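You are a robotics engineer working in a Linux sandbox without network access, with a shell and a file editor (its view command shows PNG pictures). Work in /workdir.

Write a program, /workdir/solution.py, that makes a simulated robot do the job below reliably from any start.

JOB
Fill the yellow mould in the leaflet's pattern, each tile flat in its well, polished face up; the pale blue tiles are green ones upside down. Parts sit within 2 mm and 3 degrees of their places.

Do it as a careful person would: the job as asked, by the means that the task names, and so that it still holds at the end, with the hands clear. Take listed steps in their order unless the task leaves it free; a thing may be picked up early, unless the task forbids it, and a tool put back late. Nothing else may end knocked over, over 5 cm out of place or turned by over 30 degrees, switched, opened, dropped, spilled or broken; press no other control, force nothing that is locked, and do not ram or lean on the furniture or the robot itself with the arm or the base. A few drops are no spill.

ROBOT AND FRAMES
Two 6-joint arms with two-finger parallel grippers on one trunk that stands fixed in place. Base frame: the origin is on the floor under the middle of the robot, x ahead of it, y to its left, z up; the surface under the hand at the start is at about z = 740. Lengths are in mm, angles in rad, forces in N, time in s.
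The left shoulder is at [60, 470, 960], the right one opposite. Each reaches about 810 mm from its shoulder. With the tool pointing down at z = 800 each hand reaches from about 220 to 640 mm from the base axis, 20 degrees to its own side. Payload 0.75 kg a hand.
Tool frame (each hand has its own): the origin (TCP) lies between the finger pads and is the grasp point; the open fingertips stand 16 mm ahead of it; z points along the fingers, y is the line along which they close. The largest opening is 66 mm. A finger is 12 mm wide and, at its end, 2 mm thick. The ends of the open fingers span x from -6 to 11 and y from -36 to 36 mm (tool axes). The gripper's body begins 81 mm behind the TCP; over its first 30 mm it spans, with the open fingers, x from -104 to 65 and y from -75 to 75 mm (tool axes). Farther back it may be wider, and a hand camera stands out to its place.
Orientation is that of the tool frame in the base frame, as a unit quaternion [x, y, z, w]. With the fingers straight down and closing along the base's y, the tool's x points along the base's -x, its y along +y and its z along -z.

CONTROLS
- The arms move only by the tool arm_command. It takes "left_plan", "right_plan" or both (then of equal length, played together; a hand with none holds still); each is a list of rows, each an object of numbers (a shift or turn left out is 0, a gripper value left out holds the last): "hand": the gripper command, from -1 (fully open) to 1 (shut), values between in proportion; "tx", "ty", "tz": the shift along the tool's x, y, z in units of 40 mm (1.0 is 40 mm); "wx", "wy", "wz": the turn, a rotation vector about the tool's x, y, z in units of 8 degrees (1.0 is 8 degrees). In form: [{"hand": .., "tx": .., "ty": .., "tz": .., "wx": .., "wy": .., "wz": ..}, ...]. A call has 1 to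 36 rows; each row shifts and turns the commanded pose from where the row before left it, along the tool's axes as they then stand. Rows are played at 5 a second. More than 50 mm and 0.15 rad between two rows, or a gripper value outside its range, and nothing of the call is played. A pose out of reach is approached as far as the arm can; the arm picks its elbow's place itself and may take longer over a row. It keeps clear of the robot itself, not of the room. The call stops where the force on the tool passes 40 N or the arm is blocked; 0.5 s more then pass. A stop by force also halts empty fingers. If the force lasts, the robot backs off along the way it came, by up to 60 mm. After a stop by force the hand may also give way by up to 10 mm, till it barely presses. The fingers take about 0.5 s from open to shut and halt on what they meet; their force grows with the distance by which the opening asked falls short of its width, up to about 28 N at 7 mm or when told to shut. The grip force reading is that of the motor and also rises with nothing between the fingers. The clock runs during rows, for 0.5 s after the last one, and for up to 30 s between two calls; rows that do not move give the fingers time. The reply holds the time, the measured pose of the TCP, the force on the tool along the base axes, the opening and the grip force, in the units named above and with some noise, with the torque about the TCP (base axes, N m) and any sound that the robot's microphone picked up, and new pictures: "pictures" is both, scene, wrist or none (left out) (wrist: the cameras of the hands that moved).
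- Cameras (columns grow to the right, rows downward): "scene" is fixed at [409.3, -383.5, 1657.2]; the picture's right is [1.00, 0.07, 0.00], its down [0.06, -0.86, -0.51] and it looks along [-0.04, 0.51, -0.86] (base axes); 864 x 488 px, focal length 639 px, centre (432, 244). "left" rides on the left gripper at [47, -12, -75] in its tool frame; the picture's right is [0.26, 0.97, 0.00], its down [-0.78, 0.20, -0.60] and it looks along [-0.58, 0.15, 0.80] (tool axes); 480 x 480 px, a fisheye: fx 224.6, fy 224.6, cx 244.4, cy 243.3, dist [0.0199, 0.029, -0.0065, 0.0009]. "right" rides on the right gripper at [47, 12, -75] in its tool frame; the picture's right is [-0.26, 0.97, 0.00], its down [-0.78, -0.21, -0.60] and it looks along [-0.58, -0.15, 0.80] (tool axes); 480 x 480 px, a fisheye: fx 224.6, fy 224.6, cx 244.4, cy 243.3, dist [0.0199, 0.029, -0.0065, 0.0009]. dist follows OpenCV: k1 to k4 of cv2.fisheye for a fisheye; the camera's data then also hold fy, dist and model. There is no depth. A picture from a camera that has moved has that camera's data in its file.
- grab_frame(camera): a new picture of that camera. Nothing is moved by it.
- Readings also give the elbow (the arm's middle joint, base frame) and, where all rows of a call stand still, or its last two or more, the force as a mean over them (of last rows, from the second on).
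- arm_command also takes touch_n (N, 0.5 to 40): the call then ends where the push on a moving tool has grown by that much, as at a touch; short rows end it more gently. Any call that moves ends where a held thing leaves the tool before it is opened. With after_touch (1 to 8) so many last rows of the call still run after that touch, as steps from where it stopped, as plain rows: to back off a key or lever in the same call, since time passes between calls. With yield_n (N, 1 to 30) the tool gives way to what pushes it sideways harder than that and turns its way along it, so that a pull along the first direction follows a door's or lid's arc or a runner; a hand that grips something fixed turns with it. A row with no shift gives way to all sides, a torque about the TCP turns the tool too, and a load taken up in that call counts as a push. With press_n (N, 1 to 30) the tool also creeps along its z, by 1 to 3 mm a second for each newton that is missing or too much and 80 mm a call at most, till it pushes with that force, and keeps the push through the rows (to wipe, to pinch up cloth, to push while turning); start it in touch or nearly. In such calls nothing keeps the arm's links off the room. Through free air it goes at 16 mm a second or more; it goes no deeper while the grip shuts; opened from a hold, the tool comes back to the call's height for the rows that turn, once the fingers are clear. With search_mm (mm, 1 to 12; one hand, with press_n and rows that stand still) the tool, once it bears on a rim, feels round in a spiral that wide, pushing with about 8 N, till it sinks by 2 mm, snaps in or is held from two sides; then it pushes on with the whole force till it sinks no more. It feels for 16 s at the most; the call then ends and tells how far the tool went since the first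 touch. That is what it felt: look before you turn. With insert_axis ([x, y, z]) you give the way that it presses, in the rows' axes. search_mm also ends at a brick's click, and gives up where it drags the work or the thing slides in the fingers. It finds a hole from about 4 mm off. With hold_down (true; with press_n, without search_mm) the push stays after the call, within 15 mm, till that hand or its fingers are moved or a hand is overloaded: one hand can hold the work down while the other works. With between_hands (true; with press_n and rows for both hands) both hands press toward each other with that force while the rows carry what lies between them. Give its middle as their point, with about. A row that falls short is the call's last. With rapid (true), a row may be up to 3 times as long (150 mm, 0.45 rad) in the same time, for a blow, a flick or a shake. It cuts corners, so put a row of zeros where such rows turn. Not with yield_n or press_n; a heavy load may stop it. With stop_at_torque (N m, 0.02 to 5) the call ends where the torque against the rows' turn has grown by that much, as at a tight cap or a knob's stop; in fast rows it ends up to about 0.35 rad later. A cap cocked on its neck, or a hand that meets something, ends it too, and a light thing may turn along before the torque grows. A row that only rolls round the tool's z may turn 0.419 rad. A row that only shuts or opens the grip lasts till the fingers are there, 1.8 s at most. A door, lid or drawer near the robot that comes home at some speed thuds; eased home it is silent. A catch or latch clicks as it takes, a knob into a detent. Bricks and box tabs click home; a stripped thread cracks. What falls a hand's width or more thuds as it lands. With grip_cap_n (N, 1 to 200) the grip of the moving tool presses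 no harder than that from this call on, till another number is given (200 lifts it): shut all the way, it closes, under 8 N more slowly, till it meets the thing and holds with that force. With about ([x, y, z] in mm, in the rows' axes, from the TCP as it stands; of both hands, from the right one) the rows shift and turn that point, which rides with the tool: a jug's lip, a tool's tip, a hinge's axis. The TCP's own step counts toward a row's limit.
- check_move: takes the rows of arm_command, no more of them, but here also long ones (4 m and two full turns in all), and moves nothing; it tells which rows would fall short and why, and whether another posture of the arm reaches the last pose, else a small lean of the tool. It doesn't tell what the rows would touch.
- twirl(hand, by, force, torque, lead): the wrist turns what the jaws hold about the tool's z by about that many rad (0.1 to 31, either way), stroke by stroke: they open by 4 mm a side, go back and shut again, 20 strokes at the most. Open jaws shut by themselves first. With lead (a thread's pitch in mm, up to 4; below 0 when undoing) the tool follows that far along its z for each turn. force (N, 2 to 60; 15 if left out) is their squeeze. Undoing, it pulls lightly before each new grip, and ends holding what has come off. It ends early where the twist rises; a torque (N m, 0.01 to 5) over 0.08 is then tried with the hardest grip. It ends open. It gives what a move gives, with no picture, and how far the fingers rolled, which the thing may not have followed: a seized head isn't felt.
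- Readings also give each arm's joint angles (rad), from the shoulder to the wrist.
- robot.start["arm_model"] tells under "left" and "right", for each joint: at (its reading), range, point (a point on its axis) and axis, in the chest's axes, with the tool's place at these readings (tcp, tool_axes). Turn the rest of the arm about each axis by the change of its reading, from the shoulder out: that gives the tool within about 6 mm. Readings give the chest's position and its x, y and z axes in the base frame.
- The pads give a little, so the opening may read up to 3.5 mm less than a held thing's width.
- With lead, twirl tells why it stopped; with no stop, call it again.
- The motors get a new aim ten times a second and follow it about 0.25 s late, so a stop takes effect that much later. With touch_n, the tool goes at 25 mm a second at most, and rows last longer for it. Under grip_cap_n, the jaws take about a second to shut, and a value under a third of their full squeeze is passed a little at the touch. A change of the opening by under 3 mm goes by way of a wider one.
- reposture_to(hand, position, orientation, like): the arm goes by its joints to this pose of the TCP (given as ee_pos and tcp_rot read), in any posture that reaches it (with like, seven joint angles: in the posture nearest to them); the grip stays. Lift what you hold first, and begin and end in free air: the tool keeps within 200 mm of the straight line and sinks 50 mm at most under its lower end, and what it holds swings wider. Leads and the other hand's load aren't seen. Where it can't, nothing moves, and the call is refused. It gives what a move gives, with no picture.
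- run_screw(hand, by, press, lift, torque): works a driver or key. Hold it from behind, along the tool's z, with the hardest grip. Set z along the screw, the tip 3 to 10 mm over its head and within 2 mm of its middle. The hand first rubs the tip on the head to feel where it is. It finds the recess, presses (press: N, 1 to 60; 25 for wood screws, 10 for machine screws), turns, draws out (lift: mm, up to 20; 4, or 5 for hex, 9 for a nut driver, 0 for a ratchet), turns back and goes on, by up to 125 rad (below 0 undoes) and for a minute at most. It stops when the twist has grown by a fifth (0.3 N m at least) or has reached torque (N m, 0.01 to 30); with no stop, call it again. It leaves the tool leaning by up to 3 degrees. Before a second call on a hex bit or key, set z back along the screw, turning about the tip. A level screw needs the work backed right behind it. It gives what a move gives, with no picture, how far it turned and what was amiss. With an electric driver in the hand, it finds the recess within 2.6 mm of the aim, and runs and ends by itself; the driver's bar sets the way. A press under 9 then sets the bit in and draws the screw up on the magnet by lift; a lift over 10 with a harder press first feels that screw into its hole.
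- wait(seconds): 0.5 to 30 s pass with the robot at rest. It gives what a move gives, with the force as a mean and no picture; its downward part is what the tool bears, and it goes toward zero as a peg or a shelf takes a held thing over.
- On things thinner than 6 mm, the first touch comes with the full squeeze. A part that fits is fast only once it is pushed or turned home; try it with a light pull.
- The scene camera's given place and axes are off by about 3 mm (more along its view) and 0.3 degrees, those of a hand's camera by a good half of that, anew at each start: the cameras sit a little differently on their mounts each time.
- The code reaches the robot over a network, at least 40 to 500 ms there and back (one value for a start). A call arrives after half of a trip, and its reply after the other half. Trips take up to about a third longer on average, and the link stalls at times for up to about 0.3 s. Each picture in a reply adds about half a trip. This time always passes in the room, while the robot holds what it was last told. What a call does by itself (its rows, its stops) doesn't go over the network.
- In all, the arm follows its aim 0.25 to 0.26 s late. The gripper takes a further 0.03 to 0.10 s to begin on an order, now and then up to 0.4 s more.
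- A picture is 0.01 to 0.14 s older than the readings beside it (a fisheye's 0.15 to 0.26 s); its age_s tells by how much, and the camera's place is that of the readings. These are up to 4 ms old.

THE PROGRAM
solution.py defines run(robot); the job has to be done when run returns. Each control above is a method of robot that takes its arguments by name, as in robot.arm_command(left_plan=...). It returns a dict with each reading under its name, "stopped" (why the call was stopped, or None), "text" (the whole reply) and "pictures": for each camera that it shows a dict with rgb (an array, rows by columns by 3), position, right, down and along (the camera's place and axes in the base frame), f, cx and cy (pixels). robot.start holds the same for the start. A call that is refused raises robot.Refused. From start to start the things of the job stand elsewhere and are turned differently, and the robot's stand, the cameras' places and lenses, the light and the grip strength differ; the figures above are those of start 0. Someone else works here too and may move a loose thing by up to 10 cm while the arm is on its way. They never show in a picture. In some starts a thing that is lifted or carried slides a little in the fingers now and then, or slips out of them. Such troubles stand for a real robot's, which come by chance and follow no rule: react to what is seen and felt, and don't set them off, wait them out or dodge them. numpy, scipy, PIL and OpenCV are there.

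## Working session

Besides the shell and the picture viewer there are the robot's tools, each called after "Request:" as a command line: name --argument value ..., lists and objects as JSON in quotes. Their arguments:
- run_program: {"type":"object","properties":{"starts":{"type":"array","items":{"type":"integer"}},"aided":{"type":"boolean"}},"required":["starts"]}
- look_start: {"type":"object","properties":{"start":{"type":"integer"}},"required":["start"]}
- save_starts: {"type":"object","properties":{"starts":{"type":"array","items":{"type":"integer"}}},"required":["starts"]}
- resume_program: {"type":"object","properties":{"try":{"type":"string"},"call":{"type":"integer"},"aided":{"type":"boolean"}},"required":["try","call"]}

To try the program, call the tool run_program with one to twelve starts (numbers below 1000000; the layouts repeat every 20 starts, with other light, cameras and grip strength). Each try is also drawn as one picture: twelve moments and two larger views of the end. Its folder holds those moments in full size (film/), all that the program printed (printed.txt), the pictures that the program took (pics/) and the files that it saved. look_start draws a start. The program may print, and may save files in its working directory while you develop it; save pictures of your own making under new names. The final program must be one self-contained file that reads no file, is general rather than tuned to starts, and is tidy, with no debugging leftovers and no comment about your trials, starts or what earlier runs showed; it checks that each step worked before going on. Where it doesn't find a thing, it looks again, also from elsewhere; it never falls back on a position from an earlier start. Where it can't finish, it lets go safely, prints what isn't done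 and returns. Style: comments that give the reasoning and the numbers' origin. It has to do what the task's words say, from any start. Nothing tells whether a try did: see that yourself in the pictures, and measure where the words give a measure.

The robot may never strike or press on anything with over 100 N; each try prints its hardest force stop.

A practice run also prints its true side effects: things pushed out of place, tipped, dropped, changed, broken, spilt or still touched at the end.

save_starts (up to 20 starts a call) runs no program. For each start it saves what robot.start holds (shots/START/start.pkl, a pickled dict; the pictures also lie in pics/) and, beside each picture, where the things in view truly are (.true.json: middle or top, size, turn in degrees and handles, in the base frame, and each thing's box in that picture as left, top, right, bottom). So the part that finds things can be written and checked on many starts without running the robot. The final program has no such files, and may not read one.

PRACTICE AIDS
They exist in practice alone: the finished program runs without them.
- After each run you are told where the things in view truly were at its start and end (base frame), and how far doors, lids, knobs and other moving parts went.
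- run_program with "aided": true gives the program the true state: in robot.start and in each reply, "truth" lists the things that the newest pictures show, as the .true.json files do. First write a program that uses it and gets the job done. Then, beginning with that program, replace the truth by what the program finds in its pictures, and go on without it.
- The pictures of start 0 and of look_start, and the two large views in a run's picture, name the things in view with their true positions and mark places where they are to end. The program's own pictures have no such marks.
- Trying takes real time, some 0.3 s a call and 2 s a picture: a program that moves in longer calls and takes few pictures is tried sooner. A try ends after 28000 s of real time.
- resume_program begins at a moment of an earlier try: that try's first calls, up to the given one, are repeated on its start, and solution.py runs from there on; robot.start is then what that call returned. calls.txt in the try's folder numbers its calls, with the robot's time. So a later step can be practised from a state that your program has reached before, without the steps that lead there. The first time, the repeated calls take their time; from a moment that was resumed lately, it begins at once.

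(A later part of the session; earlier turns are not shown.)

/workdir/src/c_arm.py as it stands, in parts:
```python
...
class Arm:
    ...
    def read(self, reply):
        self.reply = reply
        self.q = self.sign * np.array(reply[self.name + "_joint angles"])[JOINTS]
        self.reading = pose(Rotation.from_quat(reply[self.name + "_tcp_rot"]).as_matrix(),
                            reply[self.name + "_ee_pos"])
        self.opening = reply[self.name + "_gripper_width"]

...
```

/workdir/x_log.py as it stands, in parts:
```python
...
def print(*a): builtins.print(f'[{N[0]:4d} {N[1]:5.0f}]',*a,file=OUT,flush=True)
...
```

```bash
cd /workdir && cat src/c_arm.py src/d_bench.py
```

```text
# ---------------------------------------------------------------- arms

# Link lengths from the arm model. Its third joint is fixed; the others are waist, shoulder,
# elbow, forearm roll, wrist pitch and wrist roll.
JOINTS = [0, 1, 3, 4, 5, 6]
UPPER_ARM = np.array([59.55, 0.0, 300.0])
FOREARM, HAND = 300.0, 199.75
DOWN = np.diag([-1.0, 1.0, -1.0, 1.0])   # fingers down, closing along y
OPEN, SHUT = -1.0, 1.0

# Friction: a joint stays this far (rad) behind its command, whichever way it runs.
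FRICTION = np.array([4.8, 12.2, 7.0, 1.2, 1.0, 3.0]) * 1e-3
MAX_BIAS = np.array([14.0] * 3 + [0.04] * 3)   # twice the most that is left after that and the droop

SAG = np.array([1.5] * 3 + [0.5 * DEG] * 3)   # how much the true pose strays from place to place
MAX_STRETCH = 594.0   # leaves 12 mm of the straight arm's length for corrections
JOINT_ROOM = np.array([0.15, 0.04, 0.15, 0.15, 0.15, 0.15])   # to the ends of their ranges
# The gripper's body and the outside of its open fingers in the tool frame, and the robot's own
# platform in front of the table. The robot bends any move that would bring them together.
BODY = np.array(list(itertools.product((-104, 65), (-75, 75), (-81, -111))), float)
FINGERS = np.array([(x, side * y, z) for x in (-15, 15) for side in (-1, 1)
                    for y, z in np.linspace((36, 16), (75, -72), 6)])
PLATFORM_FRONT, PLATFORM_TOP = 170.0, 833.0


def clear_of_platform(T):
    x, _, z = apply(T, np.vstack([BODY, FINGERS])).T
    return np.all((x > PLATFORM_FRONT + 12) | (z > PLATFORM_TOP + 12))


def grip_for(opening):
    return 1 - opening / 33.1


class Arm:
    """One arm with its camera. Poses are true ones: the reading plus what pictures have shown."""

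    def __init__(self, robot, name):
        self.robot, self.name = robot, name
        model = robot.start["arm_model"][name]
        self.shoulder = np.add(model["point"][1], robot.start["chest position"])
        self.side = np.sign(self.shoulder[1])
        self.sign = np.where([1, 0, 0, 1, 0, 1], np.sign(model["axis"][0][2]), 1)
        self.limits = np.array(model["range"])[JOINTS]
        self.fixes, self.model, self.latest = [], None, None
        self.held = self.grasp = None      # the tile in the fingers, and its pose in the tool frame
        self.grip = OPEN
        self.read(robot.start)
        self.bias = None                   # the shift and turn that the command lately had to add
        self.aim = None                    # the command: six joint angles and such a bias
        self.restart()
        pic = Picture(robot.start["pictures"][name])
        tool = pose(orthonormal(model["tool_axes"]), self.reading[:3, 3])
        self.mount, _ = fit_mount(pic, inv(tool) @ pic.T, self.opening)
        self.table = pic.table

    def read(self, reply):
        self.reply = reply
        self.q = self.sign * np.array(reply[self.name + "_joint angles"])[JOINTS]
        self.reading = pose(Rotation.from_quat(reply[self.name + "_tcp_rot"]).as_matrix(),
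                            reply[self.name + "_ee_pos"])
        self.opening = reply[self.name + "_gripper_width"]

    @property
    def grips(self):
        """Whether a tile is between the pads, which give by up to 3.5 mm."""
        return 44 < self.opening < 50

    def forward(self, q):
        """The tool's pose at these joint angles, and its change with each of them."""
        links = (0 * UP, UPPER_ARM, FOREARM * UP, 0 * UP, 0 * UP, HAND * UP)
        R, p, axes, points = np.eye(3), self.shoulder, [], []
        for angle, axis, link in zip(q, np.eye(3)[[2, 1, 1, 2, 1, 2]], links):
            axes.append(R @ axis)
            points.append(p)
            R = R @ rot(axis * angle)
            p = p + R @ link
        return pose(R, p), np.c_[np.cross(axes, p - np.array(points)), axes].T

    def stretch(self, T):
        """Distance from the shoulder to the wrist; 606 mm is the straight arm."""
        return np.linalg.norm(T[:3, 3] - HAND * T[:3, 2] - self.shoulder)

    def drawn_in(self, T, margin):
        """T moved toward the shoulder as far as it takes to keep this margin of reach."""
        while self.stretch(T) > MAX_STRETCH - margin:
            T = shift(*5 * unit(self.shoulder[:2] - T[:2, 3]), 0) @ T
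        return T

    def solutions(self, T):
        """The joint angles for a pose, with the wrist bent one way and the other."""
        wrist = T[:3, 3] - HAND * T[:3, 2] - self.shoulder
        upper, crank = np.linalg.norm(UPPER_ARM), np.arctan2(UPPER_ARM[0], UPPER_ARM[2])
        cosine = (wrist @ wrist - upper ** 2 - FOREARM ** 2) / (2 * upper * FOREARM)
        bend = np.arccos(np.clip(cosine, -1, 0.995))
        waist = np.arctan2(wrist[1], wrist[0])
        lift = np.arctan2(np.hypot(*wrist[:2]), wrist[2]) - crank - np.arctan2(
            FOREARM * np.sin(bend), upper + FOREARM * np.cos(bend))
        M = rot((0, -lift - crank - bend, 0)) @ rot(-UP * waist) @ T[:3, :3]
        return [np.array([waist, lift, crank + bend, np.arctan2(s * M[1, 2], s * M[0, 2]),
                          s * np.arccos(np.clip(M[2, 2], -1, 1)),
                          np.arctan2(s * M[2, 1], -s * M[2, 0])]) for s in (1, -1)]

    def inverse(self, T, near):
        return min((near + wrap(q - near) for q in self.solutions(T)),
                   key=lambda q: abs(q - near).sum())

    def room(self, q):
        """How far each joint is from the nearer end of its range."""
        return np.minimum(q - self.limits[:, 0], self.limits[:, 1] - q)

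    # The true pose differs from the reading by offsets in the joints and in the tool's mounting,
    # and by some sag. A Gaussian process over the fixes that pictures gave predicts it.

    def offset_terms(self, q):
        T, J = self.forward(q)
        tool = np.kron(np.eye(2), T[:3, :3]) * ([3.0] * 3 + [2.5 * DEG] * 3)
        return np.c_[J * 0.8 * DEG, tool]

    @staticmethod
    def likeness(a, b):
        return np.exp(-((a - b) ** 2 * (3, 3, 3, 1, 1, 0.3)).sum(-1))

    def note_fix(self, T, noise):
        """Takes in a true pose of the tool, whose six parts are known to within noise."""
        offset = difference(T, self.reading)
        self.fixes = [fix for fix in self.fixes
                      if self.likeness(fix[0], self.q) < 0.95 or np.any(fix[3] < noise)]
        self.fixes.append((self.q, self.offset_terms(self.q), offset, noise))
        qs, terms, offsets, noises = (np.array(part) for part in zip(*self.fixes))
        terms = np.vstack(terms)
        K = terms @ terms.T + np.kron(self.likeness(qs[:, None], qs), np.diag(SAG ** 2))
        weights = np.linalg.solve(K + np.diag(noises.ravel() ** 2), offsets.ravel())
        self.model = qs, weights.reshape(-1, 6) * SAG ** 2, terms.T @ weights
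        self.latest = self.q, np.zeros(6)
        self.latest = self.q, offset - self.offset(self.q)   # near this fix, it holds exactly

    def offset(self, q):
        if not self.fixes:
            return np.zeros(6)
        qs, sags, sizes = self.model
        return (self.offset_terms(q) @ sizes + self.likeness(qs, q) @ sags
                + self.likeness(self.latest[0], q) * self.latest[1])

    @property
    def pose(self):
        return moved(self.reading, self.offset(self.q))

    def joints_for(self, T, near):
        """The joint readings at which the tool truly has this pose."""
        for _ in range(2):
            near = self.inverse(moved(T, -self.offset(near)), near)
        return near

    def play(self, aims, grip=None, still=2):
        """Moves the command through these aims, in rows of at most 48 mm and 0.147 rad."""
        rows, last = [], self.aim
        self.grip = self.grip if grip is None else grip
        for aim in aims:
            for n in itertools.count(1):
                poses = [moved(self.forward(a[:6])[0], a[6:]) for a in np.linspace(last, aim, n + 1)]
                steps = [np.r_[S[:3, 3] / 40, rotvec(S[:3, :3]) / (8 * DEG)]
                         for S in (inv(A) @ B for A, B in zip(poses, poses[1:]))]
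                if all(np.linalg.norm(s[:3]) < 1.2 and np.linalg.norm(s[3:]) < 1.05 for s in steps):
                    break
            rows += steps
            last = aim
        rows = [dict(zip(("tx", "ty", "tz", "wx", "wy", "wz"), map(float, step)), hand=self.grip)
                for step in rows + [np.zeros(6)] * still]
        for first in range(0, len(rows), 36):
            self.read(self.robot.arm_command(**{self.name + "_plan": rows[first:first + 36]}))
            if self.reply["stopped"]:
                self.restart()
                raise Trouble(self.reply["stopped"])
        self.aim = last

    def restart(self):
        """After a move that the robot cut short or bent, its command is where the arm hangs from."""
        self.bias = np.zeros(6)
        self.aim = np.r_[self.q + self.droop(self.q), self.bias]

    @staticmethod
    def droop(q):
        """What the command has to add for the arm's weight: it grows with the level reaches."""
        elbow = UPPER_ARM[2] * np.sin(q[1]) + UPPER_ARM[0] * np.cos(q[1])
        forearm = FOREARM * np.sin(q[1] + q[2])
        return -1e-3 * np.array([0, 0.066 * elbow + 0.022 * forearm, 0.03 * forearm, 0, 0, 0])

    def follow(self, path, grip=None, learn=0.3):
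        """Takes the joints along a path, commanding ahead of it by their friction and droop."""
        ways = [np.sign(q - last) * (abs(q - last) > 0.0012) for last, q in zip([self.q] + path, path)]
        self.play([np.r_[q + self.droop(q) + way * FRICTION, self.bias]
                   for q, way in zip(path, ways)], grip)
        self.bias = np.clip(self.bias + learn * self.short_of(path[-1]), -MAX_BIAS, MAX_BIAS)

    def short_of(self, q):
        return difference(self.forward(q)[0], self.forward(self.q)[0])

    def step(self, T, grip=None):
        """A short, straight move."""
        self.follow([self.joints_for(T, self.q)], grip)

    def settle(self, T, within, axes, tries=4):
        """Steps to T until it is within so many mm along these three axes, and so many degrees."""
        if np.hypot(*difference(T, self.pose)[:3] @ axes[:, :2]) > 15:
            for stop in (self.pose, T):      # over what lies between, not through it
                self.step(shift(*20 * axes[:, 2]) @ stop)
        stalls = 0
        for _ in range(tries):
            before = self.pose
            self.step(T)
            miss, went = difference(T, self.pose), difference(self.pose, before)
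            if np.all(np.r_[abs(miss[:3] @ axes), np.linalg.norm(miss[3:]) / DEG] < within):
                break
            stalls += np.linalg.norm(miss[:3]) > 5 and np.linalg.norm(went[:3]) < 1
            if stalls == 2:
                raise Trouble("something is in the hand's way")

    def reaches(self, T):
        """Whether the arm gets from where it is to this near pose, if only just."""
        return self.stretch(T) < MAX_STRETCH + 25 and self.room(self.joints_for(T, self.q)).min() > 0

    def posture(self, T):
        """The joint angles that give this true pose with room to spare, or None."""
        if self.stretch(T) > MAX_STRETCH + 25 or apply(T, BODY)[:, 2].min() < RAIL_TOP + 20:
            return None
        q = wrap(self.joints_for(T, self.solutions(T)[0]))
        read = self.forward(q)[0]
        roomy = np.all(self.room(q) > JOINT_ROOM) and q[4] > 0.25   # a straight wrist swings wildly
        clear = clear_of_platform(T) and clear_of_platform(read)
        return q if roomy and clear and self.stretch(read) < MAX_STRETCH else None

    def effort(self, *poses):
        """A measure of how awkward these poses are; infinite if one is out of reach."""
        postures = [self.posture(T) for T in poses]
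        if any(q is None for q in postures):
            return np.inf
        # Low over the table the shoulder's range ends the reach: 0.1 rad of it are worth 20 mm,
        # by which a thing may turn out to lie off its place on the map.
        return max(abs(q[5]) + abs(q[3]) + 5 * max(0, 0.9 - q[2])
                   + 300 * max(0, JOINT_ROOM[1] + 0.1 - self.room(q)[1]) for q in postures)

    def travel(self, T, height, grip=None):
        """Up to the height, across in a straight line while the joints turn evenly, and down."""
        start, goal = self.pose, self.posture(T)
        if goal is None:
            raise Trouble("out of reach")
        first = self.joints_for(raised(start, max(0, height - start[2, 3])), self.q)
        final = self.joints_for(raised(T, max(0, height - T[2, 3])), goal)
        a, b = self.forward(first)[0][:3, 3], self.forward(final)[0][:3, 3]
        n = int(max(np.linalg.norm(b - a) / 42, abs(final - first).max() / 0.12)) + 1
        path = [first] if start[2, 3] < height - 2 else []
        for share in np.linspace(0, 1, n + 1)[1:]:
            q = first + share * (final - first)
            for _ in range(4):      # waist, shoulder and elbow bring the tool onto the line
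                now, J = self.forward(q)
                miss = a + share * (b - a) - now[:3, 3]
                J = J[:3, :3]
                q[:3] += np.linalg.solve(J.T @ J + 900 * np.eye(3), J.T @ miss)
            path.append(q)
        path += [goal] if T[2, 3] < height - 2 else []
        self.follow(path, grip, 0.6)
        for _ in range(2):
            if np.any(abs(self.short_of(goal)) > 1.3 * MAX_BIAS):     # the robot has bent the move
                self.restart()
                self.follow([goal])

    def look(self):
        pic = Picture(self.robot.grab_frame(camera=self.name)["pictures"][self.name])
        pic.T, pic.table = self.pose @ self.mount, self.table
        pic.hide_gripper(self.mount, self.opening)
        return pic


# ---------------------------------------------------------------- what lies on the table

WORK_MIDDLE, WORK_REACH = (450.0, 100.0), (270.0, 600.0)   # the part of the table that is searched
VIEW_HEIGHT = 950.0     # from here a hand camera shows a whole rack between the open fingers
CARRY_HEIGHT = 808.0    # a carried tile clears those on the racks by 20 mm
STRAY = 170.0           # no tile gets farther than this from the racks and the mould
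WELLS = [(i, j) for i in (3, 2, 1, 0) for j in range(4)]   # the leaflet's order: far row first


def doubts(sideways, height, tilt, yaw):
    return np.array([sideways, sideways, height, tilt * DEG, tilt * DEG, yaw * DEG])


def quality(shares, least=3):
    """One number for a fit: 1 if all edges were found, 0 if too few of them are in sight."""
    seen = ~np.isnan(shares)
    if seen.sum() < least or not (seen[::2].any() and seen[1::2].any()):
        return 0.0
    found = np.sort(shares[seen])
    worst = found[int(len(found) > 4)]     # of many edges, one may be unclear
    return (found.mean() + worst) / 2 - 0.1 * (len(found) < 4)


def rating(pic, thing, shares, least, tiles):
    """The quality of a fit, allowing for what pictures of this kind of thing show badly."""
    score = quality(shares, least)
    if thing.colour == "shaded":   # behind one side stands the other, equally dark hand
        worst = np.argmin(np.nan_to_num(shares[:4], nan=-1))
        faint, shares[worst] = np.nan_to_num(shares[worst]), np.nan
        return 0.77 * quality(shares, least) + 0.23 * faint
    if thing.kind == "mould":      # a blurred picture doesn't show the ribs' tops
        shares[4:6] = np.nan
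        score = max(score, quality(shares, least) - 0.2)
        # Its edges also fit a whole well off. A dropped tile may explain one odd well.
        return score - max(0.3 * len(wrong_wells(pic, thing, tiles)) - 0.2, 0)
    return score


def over_rails(rack, P, margin):
    """Which of these points are over one of the rack's two pairs of rails, or this near to it."""
    x, y, _ = apply(inv(rack.T), P).T
    return (abs(x) < RAILS[0] + margin) & (abs(abs(y) - RACK_ROW) < RAILS[1] + margin)


def note_face(pic, tile):
    """A pale face may be the lamp's glare: it gets the colour that it shows in good light."""
    if tile.colour in ("blue", "cream") and tilt_of(tile.T) < 35 * DEG:
        tile.colour = next((colour for colour in ("green", "red", "cream")
                            if face_share(pic, tile, [colour]) > 0.5), tile.colour)


class Bench:
    """The two arms and the map of the table, which every picture brings up to date."""

    def __init__(self, robot):
        self.robot = robot
        self.arms = self.left, self.right = Arm(robot, "left"), Arm(robot, "right")
        self.mould, self.racks, self.loose = None, [], []
        self.charted = []     # things whose place the fixed camera gave, and that still lie there
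        self.parked = set()

    def empty_wells(self):
        return [well for well in WELLS if well not in self.mould.filled]

    def other(self, arm):
        return self.right if arm is self.left else self.left

    def park(self, arm):
        if arm not in self.parked:
            arm.travel(shift(290, 440 * arm.side, 900) @ DOWN, 900)
            self.parked.add(arm)

    def go(self, arm, T, grip=None):
        """Takes one hand to a pose over the table, with the other one out of its way."""
        self.park(self.other(arm))
        self.parked.discard(arm)
        arm.travel(T, CARRY_HEIGHT, grip)

    def view(self, arm, x, y, height=VIEW_HEIGHT):
        """Looks down on this spot, or toward it from as near as the arm gets."""
        self.go(arm, arm.drawn_in(shift(x - 15, y, height) @ DOWN, 25), None if arm.held else OPEN)
        pic = self.look(arm)
        if not arm.fixes:
            pic.balance()
            arm.table = pic.table
        return pic

    def look(self, arm):
        pic = arm.look()
        if arm.held:
            self.check_held(arm, pic)
        return pic

    def match(self, pic, thing, doubt, reach=0, enough=0.5):
        """Finds the thing in the picture, up to reach mm from where it was. Returns the quality.

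        The thing stays where it was unless that is more than enough.
        """
        before, guesses = thing.T, [thing.T]
        tiles = [tile.T for tile in self.loose if tile is not thing]
        if reach:
            # Where the two hands meet, their readings disagree by up to 25 mm, also in depth.
            depths = range(-24, 37, 12) if thing.colour == "shaded" else [0]
            hits = [hit for depth in depths
                    for hit in find(pic, thing.colour, before @ shift(0, 0, depth), reach, 0.4)[:4]]
            hits.sort(key=lambda hit: distance(hit[1], before) / 400 - hit[0])
            guesses = [T for _, T in hits[:4]] + guesses
        searches = [(5, 3, 2, 1.5, 1.5), (10, 7, 4, 2.5, 1.5, 1.5)]
        searches += [(24, 18, 12, 7, 4, 2.5, 1.5, 1.5)] * (thing.kind == "mould")
        best, least = (0, before), 3 if thing.kind == "tile" or reach > 30 else 2
        for guess in guesses:
            for reaches in searches:
                thing.T = guess
                score = rating(pic, thing, fit(pic, thing, doubt, tiles, reaches), least, tiles)
                score -= thing.kind == "mould" and distance(thing.T, before) > reach + 12
                if score > best[0] and (thing.kind != "tile" or not reach or
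                                        face_share(pic, thing, LOOKS[thing.colour]) > 0.3):
                    best = score, thing.T
                if best[0] > 0.93:
                    break
            if best[0] > (0.85 if thing.colour == "shaded" else 0.6):   # its depth is in doubt
                break
        thing.T = best[1] if best[0] > enough else before
        if best[0] > enough:
            note_face(pic, thing)
        return best[0]

    def sight(self, arm, thing, reach=0, pic=None):
        """Measures the thing, and the tile in the hand, with the hand's camera.

        As the thing's height and level are known, the picture also corrects those of the hand.
        """
        pic = pic or self.look(arm)
        before = thing.T
        if thing.level is None:
            doubt = doubts(6, 6, 4, 4) if reach else doubts(2, 2, 1.5, 2)
        else:
            doubt = doubts(6, 3, 0.8 if arm.fixes else 4, 4) if reach else doubts(2, 1.5, 0.4, 1.5)
        if self.match(pic, thing, doubt, reach) <= 0.5:
            if thing.colour == "cream":
                pic.table = pic.table * SHADOW
            # Someone may have moved it by 10 cm; that far off, a tile could be another one.
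            # Just where it was expected, three of four edges will do.
            if (self.match(pic, thing, doubt, reach + (10 if thing.kind == "tile" else 110)) <= 0.5
                    and self.match(pic, thing, doubt, 4, enough=0.33) <= 0.33):
                raise Trouble(f"the {thing.kind} isn't seen")
        if thing.level is not None:
            true = flat(*thing.T[:2, 3], thing.level, yaw_of(thing.T))
            noise = doubts(500, 1, 1, 90) if thing.kind == "tile" else doubts(500, 0.5, 0.3, 90)
            if thing in self.charted and distance(thing.T, before) < 30:
                true, noise = before, doubts(3, 0.5, 0.3, 0.7)
            pic.T = true @ inv(thing.T) @ pic.T
            thing.T = true
            arm.note_fix(pic.T @ inv(arm.mount), noise)
        if arm.held:
            arm.held.T = arm.pose @ arm.grasp
        return pic

    def check_held(self, arm, pic):
        """Measures how the tile sits in the fingers, where it may have slid."""
        tile = arm.held
        tile.T = arm.pose @ arm.grasp
        if not arm.grips:
            raise Trouble("the tile has left the fingers")
        # What lies behind the tile changes and can mislead a fit, so the grasp stands while it fits.
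        if quality(fit(pic, tile, doubts(0.1, 0.1, 0.1, 0.1), [], (1.5,))) < 0.7:
            if all(self.match(pic, tile, doubt, reach) <= 0.5 for doubt, reach in
                   ((doubts(1.5, 1.5, 1.5, 1), 0), (doubts(5, 5, 8, 5), 0), (doubts(5, 5, 8, 5), 20))):
                raise Trouble("the tile in the fingers isn't seen")
        arm.grasp = inv(arm.pose) @ tile.T
        note_face(pic, tile)
        pic.hide(tile)

    def chart(self, pic):
        """Looks for those of the mould and the racks that haven't been found yet."""
        for kind, wanted in (("mould", 1), ("rack", 2)):
            known = self.racks if kind == "rack" else [self.mould] * (self.mould is not None)
            middle = flat(*WORK_MIDDLE, TABLE + HALF[kind][2], 0)
            for _, T in find(pic, kind, middle, WORK_REACH, 0.45)[:3] if len(known) < wanted else ():
                thing = Thing(kind, T)
                doubt = doubts(8, 0, 0, 3) if pic.dist is None else doubts(12, 10, 4, 4)
                if (len(known) < wanted and all(distance(T, k.T) > 200 for k in known)
                        and np.nansum(fit(pic, thing, doubt, [])[:4]) > 2.2):
                    thing.T = flat(*thing.T[:2, 3], thing.level, yaw_of(thing.T))
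                    known.append(thing)
                    self.mould = thing if kind == "mould" else self.mould
                    self.charted += [thing] * (pic.dist is None)

    def first_map(self):
        pic = Picture(self.robot.start["pictures"]["scene"])
        pic.balance()
        self.chart(pic)
        for x, y in itertools.product((450, 330), (130, 420, -130)):
            if self.mould and len(self.racks) == 2:
                break
            self.chart(self.view(self.left if y > 0 else self.right, x, y, 1000))
        if not self.mould:
            raise Trouble("the mould isn't found")

    def read_pattern(self):
        """The colour for each well, once two drawings or two views of the leaflet agree."""
        places = ((430, 0), (430, 100), (430, -100), (380, 200), (380, -200), (480, 0))
        near = self.mould.T[1, 3]
        views = itertools.chain(
            (Picture(data) for data in self.robot.start["pictures"].values()),
            (self.view(self.left if near + y > 0 else self.right, x, near + y, 1000) for x, y in places))
        votes = Counter()
        for pic in views:
            votes.update(read_leaflet(pic))
            for pattern, count in votes.items():
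                if count >= votes.total() - count + 2:
                    return {(3 - k // 4, 3 - k % 4): colour for k, colour in enumerate(pattern)}
        raise Trouble("the leaflet can't be read")

    def support(self, T):
        """The height of the middle of a tile that lies flat here, or None if it can't lie flat."""
        corners = apply(T, [(x, y, 0) for x in (-22, 22) for y in (-22, 22)])
        if any(over_rails(rack, T[:3, 3], -3) for rack in self.racks):
            return RAIL_TOP + 4
        if all(thing.outside(corners).min() > 0 for thing in self.racks + [self.mould]):
            return TABLE + 4
        return None

    def filled_like(self, colour):
        return [well for well, tile in self.mould.filled.items() if LOOKS[tile.colour] == LOOKS[colour]]

    def is_seated(self, pic, tile, clear):
        """Whether a find is really a seated tile of its colour; if unclear, parts of several."""
        eye, grid = pic.T[:3, 3], np.argwhere(np.ones((5, 5))) * 10 - 20
        rays = apply(tile.T, np.c_[grid, np.full(25, 4)]) - eye
        behind = apply(inv(self.mould.T), eye + rays * (WELL_FLOOR + 8 - eye[2]) / rays[:, 2:])
        alike = [np.all(behind[:, :2] // PITCH + 2 == well, axis=1).mean()
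                 for well in self.filled_like(tile.colour)]
        return (max(alike, default=0) if clear else sum(alike)) > 0.75

    def scan(self, pic, x, y, reach=230):
        """The tiles outside the wells that this picture shows around a spot, with scores."""
        eye, found = pic.T[:3, 3], []

        def at(T, height):
            return pose(T[:3, :3], eye + (height - eye[2]) / (T[2, 3] - eye[2]) * (T[:3, 3] - eye))

        for colour in ("red", "blue", "cream"):
            rest = copy.copy(pic)      # seated tiles of this colour would mask one that lies on them
            rest.usable = pic.usable.copy()
            for well in self.filled_like(colour):
                rest.hide(Thing(colour, placed(self.mould, well)))
            for score, T in find(rest, colour, flat(x, y, RAIL_TOP, 0), reach, 0.55)[:12]:
                levels = [h for h in (RAIL_TOP + 4, TABLE + 4) if self.support(at(T, h)) == h]
                tile = Thing(colour, at(T, levels[0] if levels else RIB_TOP + 6))
                tile.level = levels[0] if levels else None
                near = min(thing.outside(tile.T[:3, 3]) for thing in self.racks + [self.mould])
                if near > STRAY or self.is_seated(pic, tile, True):
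                    continue
                doubt = doubts(3, 0.3, 0.3, 4) if levels else doubts(4, 5, 8, 6)
                fitted = self.match(pic, tile, doubt)
                # On a rack nothing else has a tile's colour; elsewhere the edges have to agree.
                if (score + fitted > (0.75 if tile.level == RAIL_TOP + 4 else 1.35)
                        and not self.is_seated(pic, tile, fitted > 0.9)):
                    found.append((score + fitted, tile))
        return found

    def survey(self):
        """Looks the table over from above, from more places as long as tiles are missing."""
        wanted = len(self.empty_wells()) - sum(bool(arm.held) for arm in self.arms)
        spots = [(thing, thing.T[:2, 3]) for thing in [self.mould] + self.racks]
        usual = len(spots)
        spots += [(self.mould, self.mould.T[:2, 3] + way) for way in ((40, 50), (-40, -50))]
        spots += [(None, xy) for xy in itertools.product((330, 560), (-300, -60, 180, 420, 620))]
        self.loose, found = [], []
        for k, (thing, (x, y)) in enumerate(spots):
            if k >= usual and len(self.loose) >= wanted:
                break
            arm = self.left if y > 0 or thing is self.mould else self.right
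            pic = self.view(arm, x, y)
            if thing:
                self.sight(arm, thing, 60, pic)
            # What lies on the mould can be told from what lies in it only from straight above.
            found += [(score, tile) for score, tile in self.scan(pic, x, y)
                      if thing is self.mould or self.mould.outside(tile.T[:3, 3]) > 10]
            self.loose = []
            for score, tile in sorted(found, key=lambda hit: -hit[0]):
                if all(distance(tile.T, known.T) > 30 for known in self.loose):
                    self.loose.append(tile)
        self.charted = []
```

```bash
cd /workdir && rm -rf src_023 && cp -r src src_023 && cat tr.sh ed.py && awk 'length>100 {print FILENAME": "FNR": "length}' src/*.py; python3 -m pyflakes --version 2>&1 | head -1; python3 - <<'E'
import re,glob
s=''.join(open(p).read() for p in sorted(glob.glob('src/*.py')))
names=set(re.findall(r'^(?:def|class) (\w+)',s,re.M))|set(re.findall(r'^    def (\w+)',s,re.M))|set(re.findall(r'\b([A-Z][A-Z_]{2,})\b',s))
print([n for n in names if len(re.findall(r'\b'+n+r'\b',s))<2])
E
```

```text
#!/bin/bash
# troubles of a run
for d in $(ls -d /workdir/runs/$1_start* | sort -V); do echo "== ${d##*start} $(grep -c ' straddle' $d/log.txt)n $(head -c 300 $d/printed.txt)"; grep -E "trouble|Not done|may not|drawn|Error" $d/log.txt | sed -E 's/stopped in row [0-9]+ //; s/; the commanded.*//; s/trouble: //; s/ +/ /g; s/\(the readings.*//' | cut -c1-110; done
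def sub(p,a,b,n=1):
    p='/workdir/src/'+p if not p.startswith('/') else p
    s=open(p).read(); assert s.count(a)>=1,(p,a); assert n!=1 or s.count(a)==1,(p,a,s.count(a)); open(p,'w').write(s.replace(a,b))
def between(p,a,b,new):
    p='/workdir/src/'+p if not p.startswith('/') else p
    s=open(p).read(); i=s.index(a); j=s.index(b,i+1) if b else len(s); open(p,'w').write(s[:i]+new+s[j:])
src/b_vision.py: 127: 104
src/b_vision.py: 136: 102
src/b_vision.py: 264: 102
src/b_vision.py: 352: 101
src/c_arm.py: 15: 101
src/c_arm.py: 163: 101
src/c_arm.py: 180: 101
src/c_arm.py: 193: 103
src/c_arm.py: 223: 101
src/d_bench.py: 167: 101
src/d_bench.py: 170: 103
src/d_bench.py: 181: 101
src/d_bench.py: 208: 105
src/d_bench.py: 227: 104
src/d_bench.py: 246: 101
src/e_job.py: 400: 102
src/e_job.py: 518: 103
src/e_job.py: 625: 104
python3.13: No module named pyflakes
['CHAIN_APPROX_SIMPLE', 'run', 'squared', 'INTER_LINEAR', 'CHAIN_APPROX_NONE', 'MORPH_OPEN', 'TM_CCORR']
```

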